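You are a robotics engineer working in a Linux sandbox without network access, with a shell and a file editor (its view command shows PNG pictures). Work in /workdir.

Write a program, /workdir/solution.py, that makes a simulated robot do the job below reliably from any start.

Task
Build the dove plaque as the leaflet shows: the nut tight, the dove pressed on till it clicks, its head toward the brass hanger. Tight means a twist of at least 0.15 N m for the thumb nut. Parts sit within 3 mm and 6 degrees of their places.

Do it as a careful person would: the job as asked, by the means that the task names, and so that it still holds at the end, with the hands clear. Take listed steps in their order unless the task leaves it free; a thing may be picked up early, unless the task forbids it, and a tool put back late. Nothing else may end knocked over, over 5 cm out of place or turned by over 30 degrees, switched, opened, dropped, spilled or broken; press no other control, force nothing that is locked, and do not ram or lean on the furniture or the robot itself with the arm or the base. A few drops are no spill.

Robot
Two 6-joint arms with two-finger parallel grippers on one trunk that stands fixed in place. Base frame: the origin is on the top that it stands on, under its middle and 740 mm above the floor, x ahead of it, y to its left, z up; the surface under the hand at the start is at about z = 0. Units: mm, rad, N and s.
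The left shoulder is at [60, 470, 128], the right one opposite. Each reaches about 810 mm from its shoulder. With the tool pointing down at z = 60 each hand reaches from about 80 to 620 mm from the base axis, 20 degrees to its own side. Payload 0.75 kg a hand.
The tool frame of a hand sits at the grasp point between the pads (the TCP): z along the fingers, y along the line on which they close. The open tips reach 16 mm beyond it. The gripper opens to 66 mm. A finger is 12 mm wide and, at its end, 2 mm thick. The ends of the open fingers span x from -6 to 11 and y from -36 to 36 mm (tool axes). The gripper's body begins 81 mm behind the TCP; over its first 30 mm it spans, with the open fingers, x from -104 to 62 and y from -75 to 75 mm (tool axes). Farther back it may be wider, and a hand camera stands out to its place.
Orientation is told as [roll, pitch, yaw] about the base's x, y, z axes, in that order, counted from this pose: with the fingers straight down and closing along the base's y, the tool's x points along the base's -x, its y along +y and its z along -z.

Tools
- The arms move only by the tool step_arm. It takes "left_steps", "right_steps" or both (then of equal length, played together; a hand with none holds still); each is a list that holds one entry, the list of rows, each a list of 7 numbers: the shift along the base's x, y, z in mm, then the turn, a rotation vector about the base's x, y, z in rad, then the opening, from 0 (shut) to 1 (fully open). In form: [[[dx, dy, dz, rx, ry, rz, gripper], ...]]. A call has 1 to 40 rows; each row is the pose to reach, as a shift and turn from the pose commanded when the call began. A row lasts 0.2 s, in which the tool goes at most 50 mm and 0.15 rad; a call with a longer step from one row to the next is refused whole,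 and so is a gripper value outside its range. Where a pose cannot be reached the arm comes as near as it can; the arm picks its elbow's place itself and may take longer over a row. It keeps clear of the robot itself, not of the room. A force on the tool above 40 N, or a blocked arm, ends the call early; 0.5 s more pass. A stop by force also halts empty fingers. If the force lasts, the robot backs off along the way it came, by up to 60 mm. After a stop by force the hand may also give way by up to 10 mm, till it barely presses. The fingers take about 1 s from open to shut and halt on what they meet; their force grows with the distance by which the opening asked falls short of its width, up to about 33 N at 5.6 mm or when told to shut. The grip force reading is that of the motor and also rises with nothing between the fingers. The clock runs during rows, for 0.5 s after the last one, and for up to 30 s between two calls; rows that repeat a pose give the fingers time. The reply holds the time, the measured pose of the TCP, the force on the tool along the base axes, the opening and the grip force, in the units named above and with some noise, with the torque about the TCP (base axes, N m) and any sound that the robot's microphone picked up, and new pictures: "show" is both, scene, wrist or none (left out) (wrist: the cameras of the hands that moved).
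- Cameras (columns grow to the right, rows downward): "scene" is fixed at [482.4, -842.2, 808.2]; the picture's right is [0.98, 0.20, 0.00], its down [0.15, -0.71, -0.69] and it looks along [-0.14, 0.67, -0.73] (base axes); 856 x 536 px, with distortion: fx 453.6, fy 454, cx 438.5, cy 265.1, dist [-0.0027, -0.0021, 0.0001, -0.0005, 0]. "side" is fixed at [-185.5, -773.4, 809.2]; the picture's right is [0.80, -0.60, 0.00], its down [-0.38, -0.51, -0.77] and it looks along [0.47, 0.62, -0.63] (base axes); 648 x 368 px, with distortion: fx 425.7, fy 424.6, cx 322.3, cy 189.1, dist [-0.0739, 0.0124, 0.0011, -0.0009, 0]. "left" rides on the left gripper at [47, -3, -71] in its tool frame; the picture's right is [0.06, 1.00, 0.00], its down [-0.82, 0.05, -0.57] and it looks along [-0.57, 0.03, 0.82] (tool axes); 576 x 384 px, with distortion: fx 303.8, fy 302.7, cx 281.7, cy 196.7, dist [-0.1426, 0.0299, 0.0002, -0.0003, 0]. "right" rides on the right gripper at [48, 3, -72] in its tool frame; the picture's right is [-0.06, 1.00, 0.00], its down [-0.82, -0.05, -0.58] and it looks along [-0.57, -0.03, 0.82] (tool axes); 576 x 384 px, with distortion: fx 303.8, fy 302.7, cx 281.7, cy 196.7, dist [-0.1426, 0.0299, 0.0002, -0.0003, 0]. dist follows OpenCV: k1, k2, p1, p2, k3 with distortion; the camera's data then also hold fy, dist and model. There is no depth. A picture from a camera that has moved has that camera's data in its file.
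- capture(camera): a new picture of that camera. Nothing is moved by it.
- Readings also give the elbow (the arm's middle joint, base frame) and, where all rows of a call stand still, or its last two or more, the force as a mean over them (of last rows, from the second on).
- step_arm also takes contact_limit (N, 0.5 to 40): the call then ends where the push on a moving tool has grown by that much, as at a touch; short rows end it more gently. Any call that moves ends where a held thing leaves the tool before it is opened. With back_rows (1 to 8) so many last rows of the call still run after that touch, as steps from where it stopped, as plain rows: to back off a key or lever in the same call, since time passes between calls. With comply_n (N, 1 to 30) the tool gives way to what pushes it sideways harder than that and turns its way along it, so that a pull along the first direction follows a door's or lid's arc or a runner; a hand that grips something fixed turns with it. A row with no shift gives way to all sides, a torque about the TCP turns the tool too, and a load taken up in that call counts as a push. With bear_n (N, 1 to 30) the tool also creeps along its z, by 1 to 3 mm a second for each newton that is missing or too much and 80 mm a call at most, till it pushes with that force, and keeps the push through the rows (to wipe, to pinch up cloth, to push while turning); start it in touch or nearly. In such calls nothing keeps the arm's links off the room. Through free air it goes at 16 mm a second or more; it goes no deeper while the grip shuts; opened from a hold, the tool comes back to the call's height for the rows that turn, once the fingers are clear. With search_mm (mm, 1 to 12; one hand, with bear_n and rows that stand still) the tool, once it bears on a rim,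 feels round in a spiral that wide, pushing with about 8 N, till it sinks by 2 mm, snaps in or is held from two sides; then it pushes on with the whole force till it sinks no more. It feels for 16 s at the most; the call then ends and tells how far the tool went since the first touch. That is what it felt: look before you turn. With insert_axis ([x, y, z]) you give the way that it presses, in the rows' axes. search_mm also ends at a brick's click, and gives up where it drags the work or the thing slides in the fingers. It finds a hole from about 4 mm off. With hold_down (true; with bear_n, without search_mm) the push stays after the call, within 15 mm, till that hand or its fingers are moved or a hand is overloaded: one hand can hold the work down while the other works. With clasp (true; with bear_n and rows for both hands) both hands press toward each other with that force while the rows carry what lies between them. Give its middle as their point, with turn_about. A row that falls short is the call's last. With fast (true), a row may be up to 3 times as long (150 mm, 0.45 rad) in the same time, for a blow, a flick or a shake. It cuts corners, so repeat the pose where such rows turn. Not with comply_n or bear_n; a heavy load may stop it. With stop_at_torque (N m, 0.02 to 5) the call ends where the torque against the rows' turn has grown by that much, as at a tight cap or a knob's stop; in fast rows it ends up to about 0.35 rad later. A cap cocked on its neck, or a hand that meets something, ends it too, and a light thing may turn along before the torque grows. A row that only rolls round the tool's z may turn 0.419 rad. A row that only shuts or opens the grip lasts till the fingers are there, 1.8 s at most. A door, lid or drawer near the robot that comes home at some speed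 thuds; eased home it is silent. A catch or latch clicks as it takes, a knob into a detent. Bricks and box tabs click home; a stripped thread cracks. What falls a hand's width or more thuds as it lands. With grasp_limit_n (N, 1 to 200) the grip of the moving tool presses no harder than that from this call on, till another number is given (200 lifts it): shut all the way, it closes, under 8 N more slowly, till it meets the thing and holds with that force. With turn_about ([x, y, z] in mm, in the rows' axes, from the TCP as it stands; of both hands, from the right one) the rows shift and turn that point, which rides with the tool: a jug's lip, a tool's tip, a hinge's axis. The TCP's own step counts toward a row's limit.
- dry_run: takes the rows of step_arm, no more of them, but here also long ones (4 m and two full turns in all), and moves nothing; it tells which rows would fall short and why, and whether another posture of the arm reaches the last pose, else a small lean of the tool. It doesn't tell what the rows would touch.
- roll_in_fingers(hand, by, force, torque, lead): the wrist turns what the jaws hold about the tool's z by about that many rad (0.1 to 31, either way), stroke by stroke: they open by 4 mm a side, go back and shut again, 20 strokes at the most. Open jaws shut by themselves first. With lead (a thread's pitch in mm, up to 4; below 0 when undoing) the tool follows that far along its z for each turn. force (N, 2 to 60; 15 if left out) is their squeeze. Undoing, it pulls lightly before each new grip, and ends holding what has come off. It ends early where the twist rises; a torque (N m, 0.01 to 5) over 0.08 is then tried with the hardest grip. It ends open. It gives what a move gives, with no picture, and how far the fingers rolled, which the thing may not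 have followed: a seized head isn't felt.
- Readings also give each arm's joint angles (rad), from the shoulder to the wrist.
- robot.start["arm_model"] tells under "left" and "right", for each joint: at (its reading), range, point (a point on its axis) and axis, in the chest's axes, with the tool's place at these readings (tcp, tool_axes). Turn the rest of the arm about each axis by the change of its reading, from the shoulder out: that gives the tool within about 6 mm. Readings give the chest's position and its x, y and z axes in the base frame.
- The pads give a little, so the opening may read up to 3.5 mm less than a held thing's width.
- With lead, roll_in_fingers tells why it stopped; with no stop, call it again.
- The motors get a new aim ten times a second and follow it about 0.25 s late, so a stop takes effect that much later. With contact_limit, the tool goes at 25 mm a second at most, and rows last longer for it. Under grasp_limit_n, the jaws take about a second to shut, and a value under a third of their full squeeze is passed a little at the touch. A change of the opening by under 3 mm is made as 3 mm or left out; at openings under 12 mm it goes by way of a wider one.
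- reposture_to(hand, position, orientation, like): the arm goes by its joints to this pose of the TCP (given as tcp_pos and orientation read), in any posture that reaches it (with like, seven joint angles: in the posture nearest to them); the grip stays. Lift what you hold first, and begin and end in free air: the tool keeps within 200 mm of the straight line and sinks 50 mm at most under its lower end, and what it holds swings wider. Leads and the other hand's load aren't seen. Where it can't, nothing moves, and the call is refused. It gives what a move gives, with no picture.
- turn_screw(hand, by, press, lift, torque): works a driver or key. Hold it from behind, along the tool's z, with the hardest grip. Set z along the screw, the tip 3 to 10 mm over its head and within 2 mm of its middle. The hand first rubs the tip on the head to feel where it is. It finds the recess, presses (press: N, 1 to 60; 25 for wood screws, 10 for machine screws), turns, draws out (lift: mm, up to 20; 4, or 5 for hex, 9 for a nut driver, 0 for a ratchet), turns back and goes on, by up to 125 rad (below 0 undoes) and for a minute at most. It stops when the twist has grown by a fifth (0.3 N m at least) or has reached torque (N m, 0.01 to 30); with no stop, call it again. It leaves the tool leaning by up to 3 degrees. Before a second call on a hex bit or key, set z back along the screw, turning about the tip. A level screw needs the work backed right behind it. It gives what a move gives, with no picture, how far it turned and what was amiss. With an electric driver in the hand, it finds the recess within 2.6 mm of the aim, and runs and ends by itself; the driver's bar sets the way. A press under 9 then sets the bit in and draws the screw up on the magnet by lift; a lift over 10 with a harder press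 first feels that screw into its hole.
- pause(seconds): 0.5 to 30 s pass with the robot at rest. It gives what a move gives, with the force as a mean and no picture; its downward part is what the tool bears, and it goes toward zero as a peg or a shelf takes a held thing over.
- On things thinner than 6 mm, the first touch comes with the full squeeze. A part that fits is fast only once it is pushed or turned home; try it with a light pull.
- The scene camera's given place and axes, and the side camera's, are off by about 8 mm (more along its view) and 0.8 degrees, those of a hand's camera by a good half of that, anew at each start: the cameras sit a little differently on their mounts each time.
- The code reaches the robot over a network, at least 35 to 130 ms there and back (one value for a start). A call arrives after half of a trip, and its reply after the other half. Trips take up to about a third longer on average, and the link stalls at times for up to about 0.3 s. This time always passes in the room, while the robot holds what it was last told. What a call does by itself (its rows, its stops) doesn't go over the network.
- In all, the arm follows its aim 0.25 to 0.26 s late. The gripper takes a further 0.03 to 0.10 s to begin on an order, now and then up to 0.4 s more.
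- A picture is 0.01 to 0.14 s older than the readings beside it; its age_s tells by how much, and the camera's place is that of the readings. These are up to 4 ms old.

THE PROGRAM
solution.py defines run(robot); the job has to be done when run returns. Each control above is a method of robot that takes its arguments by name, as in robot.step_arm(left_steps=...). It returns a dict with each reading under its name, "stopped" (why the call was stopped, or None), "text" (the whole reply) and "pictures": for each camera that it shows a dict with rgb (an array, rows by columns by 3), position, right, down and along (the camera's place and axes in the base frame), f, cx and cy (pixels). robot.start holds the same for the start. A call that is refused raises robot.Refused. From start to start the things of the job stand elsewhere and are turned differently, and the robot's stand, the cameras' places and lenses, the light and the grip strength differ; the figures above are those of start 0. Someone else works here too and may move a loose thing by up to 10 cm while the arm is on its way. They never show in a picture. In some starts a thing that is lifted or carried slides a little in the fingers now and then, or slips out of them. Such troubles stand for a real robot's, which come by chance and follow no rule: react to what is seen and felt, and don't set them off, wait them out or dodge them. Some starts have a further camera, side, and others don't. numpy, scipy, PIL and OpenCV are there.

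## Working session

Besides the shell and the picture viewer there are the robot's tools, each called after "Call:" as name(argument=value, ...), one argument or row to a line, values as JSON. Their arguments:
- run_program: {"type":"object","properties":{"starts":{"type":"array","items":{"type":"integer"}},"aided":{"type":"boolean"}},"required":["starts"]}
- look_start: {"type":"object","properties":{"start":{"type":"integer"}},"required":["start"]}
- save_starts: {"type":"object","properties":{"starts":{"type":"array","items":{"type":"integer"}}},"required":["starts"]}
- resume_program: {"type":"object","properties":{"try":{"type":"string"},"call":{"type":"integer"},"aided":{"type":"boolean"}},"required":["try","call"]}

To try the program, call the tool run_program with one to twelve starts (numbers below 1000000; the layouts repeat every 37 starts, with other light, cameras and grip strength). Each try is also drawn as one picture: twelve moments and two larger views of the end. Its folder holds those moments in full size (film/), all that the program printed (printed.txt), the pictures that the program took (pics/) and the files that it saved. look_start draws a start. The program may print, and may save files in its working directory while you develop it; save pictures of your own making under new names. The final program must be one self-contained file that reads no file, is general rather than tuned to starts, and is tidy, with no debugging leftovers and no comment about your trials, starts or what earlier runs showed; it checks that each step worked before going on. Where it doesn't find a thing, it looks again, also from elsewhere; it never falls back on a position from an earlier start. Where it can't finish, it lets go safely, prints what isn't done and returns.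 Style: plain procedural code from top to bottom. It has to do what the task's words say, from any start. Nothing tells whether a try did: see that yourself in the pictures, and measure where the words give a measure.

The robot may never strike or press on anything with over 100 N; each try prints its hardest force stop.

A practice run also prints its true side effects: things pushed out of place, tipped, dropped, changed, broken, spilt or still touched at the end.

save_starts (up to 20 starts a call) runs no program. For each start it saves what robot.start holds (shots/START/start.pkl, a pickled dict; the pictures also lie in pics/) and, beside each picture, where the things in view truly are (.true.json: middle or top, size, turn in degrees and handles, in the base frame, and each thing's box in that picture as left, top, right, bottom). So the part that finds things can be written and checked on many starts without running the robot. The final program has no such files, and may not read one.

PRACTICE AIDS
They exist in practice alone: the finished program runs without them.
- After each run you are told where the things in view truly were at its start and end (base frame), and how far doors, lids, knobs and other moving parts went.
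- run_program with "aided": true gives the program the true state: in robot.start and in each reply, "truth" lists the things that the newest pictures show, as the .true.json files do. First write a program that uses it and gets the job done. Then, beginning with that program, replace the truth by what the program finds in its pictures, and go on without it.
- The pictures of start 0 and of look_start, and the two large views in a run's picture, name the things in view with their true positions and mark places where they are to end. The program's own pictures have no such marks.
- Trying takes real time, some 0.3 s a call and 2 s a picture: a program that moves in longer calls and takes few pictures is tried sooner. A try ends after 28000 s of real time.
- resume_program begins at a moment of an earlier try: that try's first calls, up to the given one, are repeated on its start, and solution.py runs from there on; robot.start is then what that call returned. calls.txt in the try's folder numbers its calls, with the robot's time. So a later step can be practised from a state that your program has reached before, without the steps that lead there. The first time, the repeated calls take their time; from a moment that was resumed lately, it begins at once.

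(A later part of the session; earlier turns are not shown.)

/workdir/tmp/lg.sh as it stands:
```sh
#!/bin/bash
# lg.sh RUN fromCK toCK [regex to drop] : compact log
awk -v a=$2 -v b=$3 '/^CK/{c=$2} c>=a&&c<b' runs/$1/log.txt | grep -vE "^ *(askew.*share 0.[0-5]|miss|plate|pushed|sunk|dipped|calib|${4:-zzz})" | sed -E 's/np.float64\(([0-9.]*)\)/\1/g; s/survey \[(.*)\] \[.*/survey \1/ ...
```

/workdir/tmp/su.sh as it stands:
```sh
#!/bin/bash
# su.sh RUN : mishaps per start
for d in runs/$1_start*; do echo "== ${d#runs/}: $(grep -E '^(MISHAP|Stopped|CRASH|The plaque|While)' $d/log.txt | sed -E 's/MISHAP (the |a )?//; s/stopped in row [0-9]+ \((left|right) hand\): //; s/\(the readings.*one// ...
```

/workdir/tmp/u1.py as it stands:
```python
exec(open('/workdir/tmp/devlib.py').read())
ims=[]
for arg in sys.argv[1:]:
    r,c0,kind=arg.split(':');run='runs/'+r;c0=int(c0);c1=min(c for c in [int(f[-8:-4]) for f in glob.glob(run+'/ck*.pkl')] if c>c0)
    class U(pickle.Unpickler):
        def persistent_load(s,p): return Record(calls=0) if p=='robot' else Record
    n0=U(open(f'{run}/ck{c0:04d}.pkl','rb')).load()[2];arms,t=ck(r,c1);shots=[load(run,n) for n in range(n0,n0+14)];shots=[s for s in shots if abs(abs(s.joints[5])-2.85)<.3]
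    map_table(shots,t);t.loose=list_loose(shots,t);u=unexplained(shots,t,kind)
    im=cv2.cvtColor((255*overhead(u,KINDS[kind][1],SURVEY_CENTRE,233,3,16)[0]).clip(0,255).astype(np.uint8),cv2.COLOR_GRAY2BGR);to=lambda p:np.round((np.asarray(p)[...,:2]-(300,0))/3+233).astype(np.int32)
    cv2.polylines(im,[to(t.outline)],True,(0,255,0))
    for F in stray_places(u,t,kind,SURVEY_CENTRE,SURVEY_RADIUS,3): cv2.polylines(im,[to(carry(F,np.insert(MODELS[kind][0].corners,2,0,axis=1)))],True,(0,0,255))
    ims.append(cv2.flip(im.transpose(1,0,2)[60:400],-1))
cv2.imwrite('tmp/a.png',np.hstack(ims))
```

Call:
run_program(
  starts=[13,15,16,18],
  aided=true,
)

```text
start 13: the program ran to its end; ended at 2302 s after 1105 calls; force stops 0; side effects: none; picture: runs/039_start13/film.png
truly, at the start (base frame, mm): back plate middle [350.0, 13.0, 31.0], turned 2.0 degrees; long ray middle [148.0, 91.0, 6.0], turned -110.0 degrees; long ray middle [269.0, 272.0, 6.0], turned -11.0 degrees; long ray middle [233.0, 441.0, 6.0], turned 155.0 degrees; long ray middle [429.0, 200.0, 6.0], turned -16.0 degrees; long ray middle [438.0, 271.0, 6.0], turned -10.0 degrees; long ray middle [346.0, 339.0, 6.0], turned 4.0 degrees; short ray middle [227.0, -346.0, 6.0], turned -65.0 degrees; short ray middle [77.0, -114.0, 6.0], turned 8.0 degrees; short ray middle [184.0, -33.0, 6.0], turned 9.0 degrees; short ray middle [231.0, -148.0, 6.0], turned -160.0 degrees; short ray middle [451.0, -188.0, 6.0], turned -51.0 degrees; short ray middle [306.0, -237.0, 6.0], turned 84.0 degrees; clamp disc middle [422.0, -359.0, 9.0], turned 51.0 degrees; thumb nut middle [77.0, -324.0, 6.0], turned -105.0 degrees; wooden dove middle [513.0, 413.0, 9.0], turned 8.0 degrees
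truly, at the end (base frame, mm): back plate middle [224.0, 19.0, 31.0], turned 14.0 degrees; long ray middle [169.0, 61.0, 15.0], turned 134.0 degrees; long ray middle [208.0, -30.0, 25.0], turned 22.0 degrees; long ray middle [203.0, -86.0, 15.0], turned -108.0 degrees; long ray middle [254.0, 81.0, 15.0], turned 73.0 degrees; long ray middle [314.0, 18.0, 15.0], turned 14.0 degrees; long ray middle [144.0, -22.0, 15.0], turned -167.0 degrees; short ray middle [227.0, -346.0, 6.0], turned -65.0 degrees; short ray middle [77.0, -114.0, 6.0], turned 8.0 degrees; short ray middle [144.0, -188.0, 6.0], turned -67.0 degrees; short ray middle [237.0, -236.0, 6.0], turned -85.0 degrees; short ray middle [451.0, -188.0, 6.0], turned -51.0 degrees; short ray middle [306.0, -237.0, 6.0], turned 84.0 degrees; clamp disc middle [422.0, -359.0, 9.0], turned 51.0 degrees; thumb nut middle [77.0, -324.0, 6.0], turned -105.0 degrees; wooden dove middle [513.0, 413.0, 9.0], turned 8.0 degrees

start 15: the program ran to its end; ended at 1638 s after 801 calls; force stops 0; side effects: none; picture: runs/039_start15/film.png
truly, at the start (base frame, mm): back plate middle [349.0, -12.0, 31.0], turned -101.0 degrees; long ray middle [194.0, 185.0, 6.0], turned -20.0 degrees; long ray middle [432.0, 280.0, 6.0], turned -16.0 degrees; long ray middle [399.0, 393.0, 6.0], turned 53.0 degrees; long ray middle [371.0, 188.0, 6.0], turned -126.0 degrees; long ray middle [288.0, 293.0, 6.0], turned 100.0 degrees; long ray middle [564.0, 302.0, 6.0], turned 96.0 degrees; short ray middle [208.0, -154.0, 6.0], turned -13.0 degrees; short ray middle [310.0, -315.0, 6.0], turned -106.0 degrees; short ray middle [14.0, -137.0, 6.0], turned -125.0 degrees; short ray middle [345.0, -193.0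, 6.0], turned 28.0 degrees; short ray middle [251.0, -341.0, 6.0], turned -94.0 degrees; short ray middle [437.0, -263.0, 6.0], turned 124.0 degrees; clamp disc middle [483.0, -465.0, 9.0], turned 26.0 degrees; thumb nut middle [181.0, -270.0, 6.0], turned -2.0 degrees; wooden dove middle [578.0, 426.0, 9.0], turned -8.0 degrees
truly, at the end (base frame, mm): back plate middle [245.0, -10.0, 31.0], turned -101.0 degrees; long ray middle [206.0, -91.0, 15.0], turned -101.0 degrees; long ray middle [157.0, 51.0, 15.0], turned 139.0 degrees; long ray middle [141.0, -34.0, 15.0], turned -161.0 degrees; long ray middle [306.0, 23.0, 15.0], turned 19.0 degrees; long ray middle [241.0, 80.0, 15.0], turned 79.0 degrees; long ray middle [289.0, -63.0, 15.0], turned -41.0 degrees; short ray middle [176.0, -59.0, 15.0], turned -132.0 degrees; short ray middle [246.0, -73.0, 15.0], turned -71.0 degrees; short ray middle [294.0, -20.0, 15.0], turned -11.0 degrees; short ray middle [271.0, 48.0, 15.0], turned 49.0 degrees; short ray middle [153.0, 8.0, 15.0], turned 169.0 degrees; short ray middle [200.0, 62.0, 15.0], turned 109.0 degrees; clamp disc middle [483.0, -465.0, 9.0], turned 26.0 degrees; thumb nut middle [181.0, -270.0, 6.0], turned -2.0 degrees; wooden dove middle [578.0, 426.0, 9.0], turned -8.0 degrees

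start 16: the program ran to its end; ended at 1973 s after 947 calls; force stops 0; side effects: none; picture: runs/039_start16/film.png
truly, at the start (base frame, mm): back plate middle [339.0, -45.0, 31.0], turned -80.0 degrees; long ray middle [210.0, 56.0, 6.0], turned -170.0 degrees; long ray middle [142.0, 149.0, 6.0], turned 37.0 degrees; long ray middle [411.0, 342.0, 6.0], turned -91.0 degrees; long ray middle [429.0, 122.0, 6.0], turned 167.0 degrees; long ray middle [177.0, 282.0, 6.0], turned 95.0 degrees; long ray middle [277.0, 162.0, 6.0], turned -1.0 degrees; short ray middle [360.0, -387.0, 6.0], turned -124.0 degrees; short ray middle [140.0, -135.0, 6.0], turned -37.0 degrees; short ray middle [242.0, -244.0, 6.0], turned -104.0 degrees; short ray middle [354.0, -170.0, 6.0], turned -175.0 degrees; short ray middle [447.0, -208.0, 6.0], turned 170.0 degrees; short ray middle [498.0, -275.0, 6.0], turned 20.0 degrees; clamp disc middle [604.0, -400.0, 9.0], turned 56.0 degrees; thumb nut middle [352.0, -289.0, 6.0], turned 115.0 degrees; wooden dove middle [249.0, 450.0, 9.0], turned 5.0 degrees
truly, at the end (base frame, mm): back plate middle [262.0, 7.0, 31.0], turned -99.0 degrees; long ray middle [240.0, 243.0, 6.0], turned 86.0 degrees; long ray middle [253.0, 96.0, 15.0], turned 81.0 degrees; long ray middle [170.0, 66.0, 16.0], turned 141.0 degrees; long ray middle [127.0, 223.0, 6.0], turned 149.0 degrees; long ray middle [228.0, 0.0, 23.0], turned 153.0 degrees; long ray middle [321.0, 42.0, 15.0], turned 21.0 degrees; short ray middle [360.0, -387.0, 6.0], turned -124.0 degrees; short ray middle [140.0, -135.0, 6.0], turned -37.0 degrees; short ray middle [242.0, -244.0, 6.0], turned -104.0 degrees; short ray middle [354.0, -170.0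, 6.0], turned -175.0 degrees; short ray middle [447.0, -208.0, 6.0], turned 170.0 degrees; short ray middle [498.0, -275.0, 6.0], turned 20.0 degrees; clamp disc middle [604.0, -400.0, 9.0], turned 56.0 degrees; thumb nut middle [352.0, -289.0, 6.0], turned 115.0 degrees; wooden dove middle [249.0, 450.0, 9.0], turned 5.0 degrees

start 18: the program ran to its end; ended at 2179 s after 1070 calls; force stops 0; side effects: none; picture: runs/039_start18/film.png
truly, at the start (base frame, mm): back plate middle [328.0, -56.0, 31.0], turned -104.0 degrees; long ray middle [252.0, 334.0, 6.0], turned -97.0 degrees; long ray middle [57.0, 198.0, 6.0], turned 144.0 degrees; long ray middle [190.0, 110.0, 6.0], turned -8.0 degrees; long ray middle [290.0, 212.0, 6.0], turned -174.0 degrees; long ray middle [498.0, 336.0, 6.0], turned -113.0 degrees; long ray middle [395.0, 305.0, 6.0], turned 125.0 degrees; short ray middle [243.0, -288.0, 6.0], turned 157.0 degrees; short ray middle [530.0, -421.0, 6.0], turned 0.0 degrees; short ray middle [237.0, -365.0, 6.0], turned -146.0 degrees; short ray middle [509.0, -270.0, 6.0], turned 98.0 degrees; short ray middle [437.0, -329.0, 6.0], turned 13.0 degrees; short ray middle [65.0, -292.0, 6.0], turned -107.0 degrees; clamp disc middle [380.0, -545.0, 9.0], turned 30.0 degrees; thumb nut middle [413.0, -227.0, 6.0], turned -76.0 degrees; wooden dove middle [390.0, 473.0, 9.0], turned 85.0 degrees
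truly, at the end (base frame, mm): back plate middle [242.0, -4.0, 31.0], turned -104.0 degrees; long ray middle [219.0, 66.0, 29.0], turned -22.0 degrees; long ray middle [200.0, -83.0, 15.0], turned -104.0 degrees; long ray middle [304.0, 26.0, 15.0], turned 16.0 degrees; long ray middle [242.0, 87.0, 15.0], turned 76.0 degrees; long ray middle [137.0, -23.0, 15.0], turned -164.0 degrees; long ray middle [158.0, 62.0, 15.0], turned 136.0 degrees; short ray middle [243.0, -288.0, 6.0], turned 157.0 degrees; short ray middle [530.0, -421.0, 6.0], turned 0.0 degrees; short ray middle [237.0, -365.0, 6.0], turned -146.0 degrees; short ray middle [509.0, -270.0, 6.0], turned 98.0 degrees; short ray middle [437.0, -329.0, 6.0], turned 13.0 degrees; short ray middle [65.0, -293.0, 6.0], turned -107.0 degrees; clamp disc middle [380.0, -545.0, 9.0], turned 30.0 degrees; thumb nut middle [413.0, -227.0, 6.0], turned -76.0 degrees; wooden dove middle [390.0, 473.0, 9.0], turned 85.0 degrees
```

```bash
cd /workdir; tmp/su.sh 039
```

```text
== 039_start13: test drop@84;test drop@173;test drop@271;test drop@336;test drop@396;long notflat@488;long is missing@633;long is missing@676;long is missing@742;long is missing@785;long is missing@829;long is not where it was@872;long is missing@915;long is missing@967;long is not where it was@1010;long is missing@1060;long is missing@1104;Stopped, because a long is missing. ;
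== 039_start15: test drop@121;test drop@173;test drop@302;test drop@374;Stopped, because test done. ;
== 039_start16: test drop@72;test drop@167;test drop@215;test drop@281;test drop@349;long cannot be put in as it is held@525;long cannot be put in as it is held@562;long cannot be put in as it is held@597;long cannot be put in as it is held@635;long cannot be put in as it is held@673;long cannot be put in as it is held@712;long cannot be put in as it is held@748;long cannot be put in as it is held@786;long cannot be put in as it is held@826;long cannot be put in as it is held@871;long notflat@946;Stopped, because the long notflat. ;
== 039_start18: test drop@73;test drop@155;long notflat@247;test drop@279;long notflat@469;test drop@534;test drop@620;long is missing@721;long is missing@764;long is missing@822;long is missing@872;long is missing@910;long is missing@974;long is missing@1031;long is missing@1069;Stopped, because the work does not get any further. ;
```

```bash
cd /workdir && python3 tmp/u1.py '039_start13:633:long ray' '039_start16:349:long ray' '039_start18:721:long ray'; cp tmp/a.png tmp/b.png; tmp/lg.sh 039_start13 633 742 | cut -c1-200 | head -24;  tmp/lg.sh 039_start18 721 822 | cut -c1-200 | head -24; tmp/lg.sh 039_start16 349 530 'askew|plate|miss|fingers' | cut -c1-200 | head -12
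```

```text
CK 633 5 t 1277
MISHAP a long is missing call 633
CK 633 5 t 1277
survey disc.98 shor.92 shor.92 dove.92 shor.91 shor.89 shor.88 nut.82 shor.82] [546 -84 0. 0. 0. 0.01
CK 667 5 t 1339
 SLOT 0 203 4 0.23 n 113 [-0.8 0.07 0.09 0.03 111 0.23] TRUE long z 15 tilt 0 r 86
 SLOT 1 203 4 0.94 n 370 [-0.55 -0.12 -0.04 0.04 4.83 -3.75] TRUE long z 15 tilt 0 r 86
 SLOT 2 203 4 0.22 n 122 [-0.64 0.26 0.05 0.35 104 7.24] TRUE long z 15 tilt 180 r 87
 SLOT 3 203 4 0.86 n 343 [-0.35 0.49 -0.06 -0.37 6.38 -0.64] TRUE long z 15 tilt 180 r 87
 SLOT 4 203 4 0.20 n 99 [-0.82 0.21 0.08 0.11 109 4.41] TRUE long z 15 tilt 180 r 87
 SLOT 5 203 4 0.91 n 258 [-0.15 -0.4 -0.1 0.06 -0.49 1.63] TRUE long z 15 tilt 180 r 87
 SLOT 6 203 4 0.15 n 74 [-0.05 0.56 0. -0.12 89 -0.85] TRUE long z 25 tilt 15 r 34
 SLOT 7 203 4 0.90 n 377 [0.59 -1.27 -0.1 0.16 6.46 -27] TRUE long z 15 tilt 0 r 87
 SLOT 8 203 4 0.14 n 74 [-0.52 0.07 0.05 -0.43 91 -10] TRUE long z 15 tilt 0 r 87
 SLOT 9 203 4 0.17 n 68 [-1.03 -0.01 0.1 0. 106 -0.22] TRUE long z 25 tilt 15 r 34
 SLOT 10 203 4 0.17 n 94 [-0.87 0.03 0.09 -0.12 108 -3.21] TRUE long z 15 tilt 0 r 87
 SLOT 11 203 4 0.94 n 321 [-0.2 0.31 -0.06 -0.2 10 -1.16] TRUE long z 15 tilt 0 r 87
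CK 676 5 t 1364
MISHAP a long is missing call 676
CK 676 5 t 1364
survey disc.98 shor.93 nut.93 shor.92 shor.92 shor.91 shor.91 dove.9] [546 -82 0. 0. 0. 0.01
 askew long 221 0.60 n 234 tilt 0.03 toned 0.60 [89 -113 6.11] TRUE short z 6.0 tilt 0 r 188
 askew short 221 0.94 n 336 tilt 0.01 toned 0.95 [75 -115 5.03] TRUE short z 6.0 tilt 0 r 188
 askew long 222 0.86 n 66 tilt 0.08 toned 0.28 [204 -30 19] TRUE long z 25 tilt 15 r 34
CK 721 5 t 1417
MISHAP a long is missing call 721
CK 721 5 t 1417
survey disc.98 nut.95 dove.94 shor.94 shor.93 shor.92 shor.92 shor.87 shor.85] [502 7.65 0. 0. 0. 0.01
 askew long 217 0.70 n 103 tilt 1.55 toned 0.33 [212 72 11] TRUE long z 29 tilt 88 r 64
 askew long 217 0.64 n 56 tilt 1.56 toned 0.18 [246 62 9.37] TRUE long z 15 tilt 0 r 88
 askew long 219 0.85 n 73 tilt 1.57 toned 0.35 [213 64 11] TRUE long z 29 tilt 88 r 64
CK 755 5 t 1478
 SLOT 0 220 4 0.23 n 127 [-0.85 0.31 0.09 -0.01 114 1.48] TRUE long z 15 tilt 0 r 86
 SLOT 1 220 4 0.90 n 312 [-0.32 0.27 -0.1 -0.09 5.88 -4.75] TRUE long z 15 tilt 0 r 86
 SLOT 2 220 4 0.18 n 91 [-0.62 0.09 0.06 -0.09 112 -3.23] TRUE long z 15 tilt 0 r 88
 SLOT 3 220 4 0.76 n 302 [-0.18 -0.1 -0.05 0.06 8.18 -8.86] TRUE long z 15 tilt 0 r 88
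 SLOT 4 220 4 0.16 n 91 [-0.55 -0.24 0.06 0.05 105 -1.36] TRUE long z 29 tilt 88 r 64
 SLOT 5 220 4 0.88 n 293 [-0.24 0.39 -0.04 -0.17 0.86 -0.48] TRUE long z 15 tilt 0 r 87
 SLOT 6 220 4 0.20 n 96 [-1.03 0.02 0.11 0.08 115 1.93] TRUE long z 15 tilt 0 r 87
 SLOT 7 220 4 0.94 n 251 [-0.35 0.32 -0.07 -0.03 1.14 2.73] TRUE long z 15 tilt 180 r 87
 SLOT 8 220 4 0.17 n 90 [-0.85 0.06 0.08 -0.01 111 0.78] TRUE long z 15 tilt 180 r 87
 SLOT 9 220 4 0.92 n 399 [-0.28 0.36 -0.08 -0.04 10 8.88] TRUE long z 15 tilt 0 r 86
 SLOT 10 220 4 0.16 n 85 [-0.06 0.11 0.01 -0.1 102 -1.63] TRUE long z 15 tilt 0 r 86
 SLOT 11 220 4 0.22 n 90 [-0.1 0.01 -0.04 0.01 -62 0.11] TRUE back z 31 tilt 0 r 22
CK 764 5 t 1502
MISHAP a long is missing call 764
CK 764 5 t 1502
survey disc.98 nut.95 shor.95 shor.95 shor.92 shor.9 shor.9 shor.89 dove.82] [502 5.65 0. 0. 0. 0.01
CK 349 0 t 669
survey long.92 long.89 disc.94 long.84 shor.93 shor.92 nut.92 shor.91 dove.9 shor.88 shor.86 shor.84] [524 -23 0. 0. 0. 0.17
CK 400 0 t 759
take long left [168 201 15 -0.17 0.1 2.2] [0. 0. 0. 0. 0. 0.] call 400
 see long 148 0.94 n 128 [0.3 -0.58 0.04 0.12 -0.71 3.79]
 down [-0.83 2.61 -1.] reach 238 2.8
 gap 19 [-0.83 2.61 -0.9]
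 aside long [237 184 0. 0. 0. 1.48]
CK 415 0 t 794
take long left [99 114 0.1 0. -0. 0.63] [0. 0. 0. 0. 0. 0.] call 415
 see long 150 0.97 n 118 [-0.27 0.66 -0.67 -0.03 1.6 -3.69]
 down [0.33 -1.16 -0.87] reach 335 3.6
```

View /workdir/tmp/b.png

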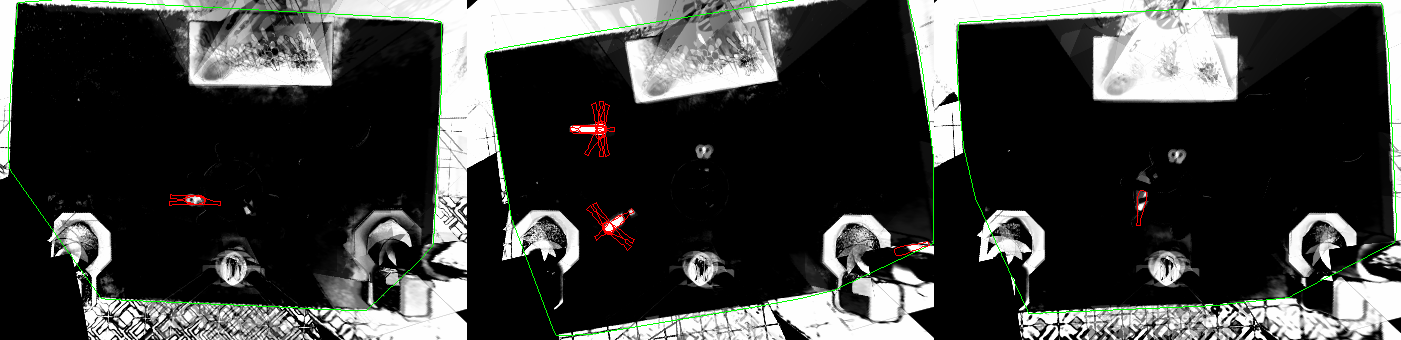

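```bash
cd /workdir && cat tmp/sc.py; grep -n "SLOT 0" runs/039_start16/log.txt | head -2;  python3 tmp/sc.py 3 0.85 039_start13:s203 039_start13:s205 039_start13:s222 039_start18:s220 039_start18:s222 039_start18:s217
```

```text
exec(open('/workdir/tmp/devlib.py').read())
# sc.py cols scale RUN:call|RUN:sN ... plain shots
ims=[];sc=float(sys.argv[2])
for a in sys.argv[3:]:
    r,c=a.split(':');run='runs/'+r
    n=int(c[1:]) if c[0]=='s' else [i for i in range(nshots(run)) if pickle.load(open(f'{run}/shot{i:03d}.pkl','rb'))['call']<=int(c)][-1]
    s=load(run,n);im=cv2.resize(s.picture['rgb'][...,::-1],None,fx=sc,fy=sc,interpolation=cv2.INTER_AREA).copy();cv2.putText(im,f'{a} s{n}',(4,im.shape[0]-6),0,.5,(0,255,255));ims.append(im)
grid(ims,int(sys.argv[1]))
247:  SLOT 0 172 4 share 0.16 n 85 [  0.23   0.24  -0.01  -2.07 217.82 -21.16] TRUE long  z 15.0 tilt 0 r 86.6
284:  SLOT 0 180 4 share 0.17 n 90 [  0.27   0.55  -0.02  -1.45 220.14 -14.08] TRUE long  z 15.0 tilt 0 r 86.6
```

View /workdir/tmp/a.png

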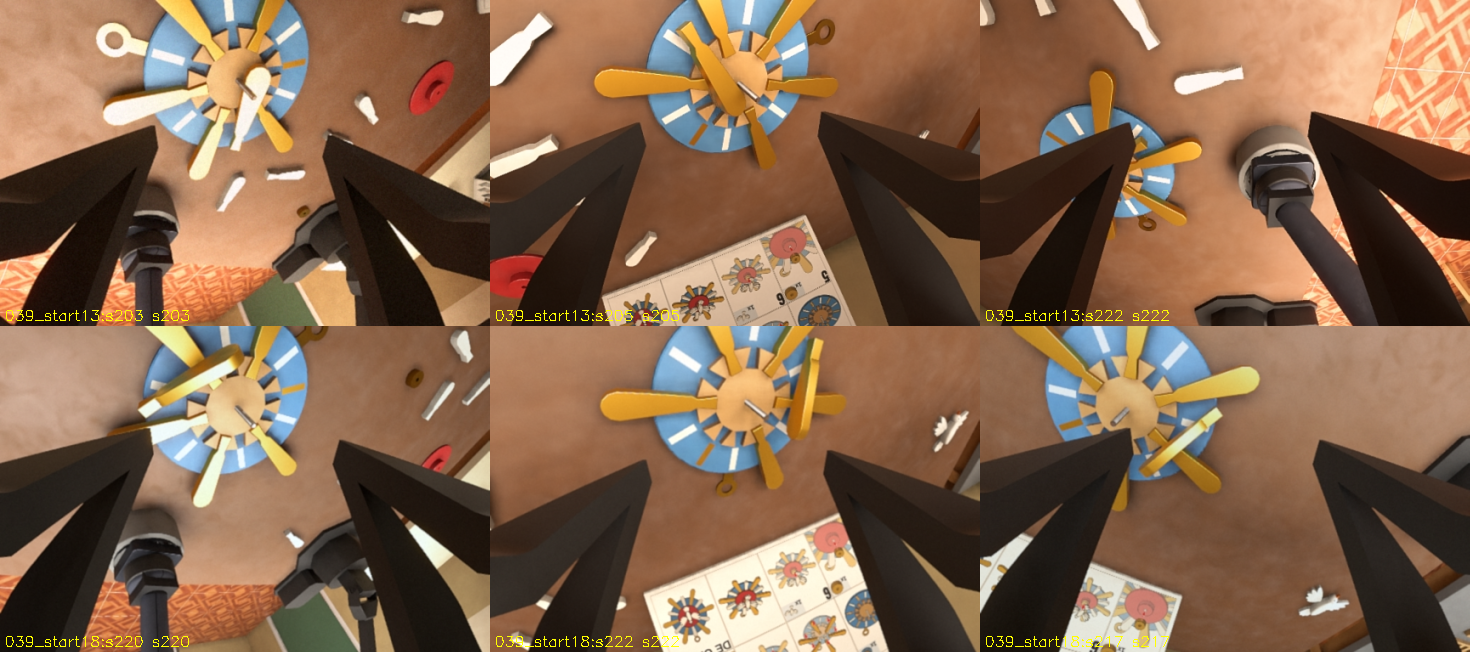

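```bash
cd /workdir && cat tmp/sl.py; grep -c "slipped out" runs/0[23]*/log.txt | grep -v ":0" | tr '\n' ' '
```

```text
exec(open('/workdir/tmp/devlib.py').read())
# sl.py GLOB : slip-outs
for run in sorted(glob.glob('runs/'+sys.argv[1])):
    C=calls(run)
    for i,(n,kw,r) in enumerate(C):
        if 'left the tool' in str(r.get('stopped')):
            h=[k[:-6] for k in kw if k.endswith('_steps')][0];j=i-1
            while h+'_steps' not in C[j][1] or C[j][1][h+'_steps'][0][-1][6]==0: j-=1
            print(run,i,r['stopped'][11:18],'of',len(kw[h+'_steps'][0]),'grip call',j+1,'dt %.1f'%(r['clock']-C[j+1][2]['clock']),C[j+1][2][h+'_tcp_pos'],'->',r[h+'_tcp_pos'],r[h+'_finger_gap'],r.get('heard'))
            seen=set();old=set()
            for k in range(nshots(run)):
                d=pickle.load(open(f'{run}/shot{k:03d}.pkl','rb'))
                if d['call']>i+35: break
                for t in d['truth']:
                    key=(t['name'],*t['centre'][:2])
                    if d['call']<i: old.add(key)
                    elif key not in old|seen: seen.add(key);print('    shot',k,t['name'],t['centre'],t['yaw'],t['tilt'],t['foot_top_z'])
```

```bash
cd /workdir && python3 tmp/sl.py '0[123]*' 2>&1 | cut -c1-210 | head -50; for r in 027 028 029 030 031 032 033; do ls -d runs/${r}_* | sed 's/.*start//' | tr '\n' ' '; echo " <- $r"; done
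```

```text
runs/025_start2 336 row 6 ( of 31 grip call 335 dt 2.4 [166.3, 46.7, 30.5] -> [155.6, -22.0, 110.7] 0.0 None
runs/025_start3 184 row 8 ( of 40 grip call 183 dt 2.6 [243.0, 224.0, 19.9] -> [215.5, 256.3, 111.4] 0.0 None
    shot 46 long ray [249.0, 238.0, 6.0] 82.0 0 [0.0, 12.0]
runs/026_start2 194 row 7 ( of 40 grip call 193 dt 2.5 [275.0, 403.3, 17.4] -> [291.4, 401.4, 106.6] 0.0 None
    shot 47 long ray [274.0, 393.0, 6.0] 144.0 0 [0.0, 12.0]
runs/026_start2 432 row 9 ( of 11 grip call 431 dt 2.9 [139.8, -30.0, 29.2] -> [74.1, -170.1, 94.3] 0.0 None
    shot 92 long ray [105.0, -136.0, 11.0] -125.0 90 [-7.0, 28.0]
    shot 92 long ray [285.0, -56.0, 15.0] -42.0 0 [9.0, 21.0]
runs/026_start3 558 row 6 ( of 11 grip call 557 dt 2.4 [296.0, -53.5, 27.1] -> [320.9, -137.0, 108.9] 0.0 None
    shot 111 long ray [279.0, -57.0, 19.0] -75.0 11 [3.0, 35.0]
runs/027_start2 519 row 6 ( of 35 grip call 518 dt 2.1 [365.5, 152.5, 15.2] -> [365.8, 151.8, 97.6] 0.0 None
    shot 111 long ray [368.0, 153.0, 6.0] 175.0 0 [0.0, 12.0]
runs/038_start15 538 row 8 ( of 12 grip call 537 dt 2.1 [340.8, -19.2, 17.5] -> [357.3, -34.9, 111.8] 0.0 None
    shot 196 back plate [248.0, -3.0, 31.0] -108.0 0 [0.0, 61.0]
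    shot 196 long ray [138.0, -15.0, 16.0] -168.0 11 [0.0, 32.0]
    shot 196 long ray [234.0, 120.0, 6.0] 16.0 0 [0.0, 12.0]
    shot 196 long ray [176.0, 125.0, 6.0] -147.0 0 [0.0, 12.0]
17 2 3 4  <- 027
17 3 4  <- 028
17  <- 029
17  <- 030
3  <- 031
3  <- 032
3  <- 033
```

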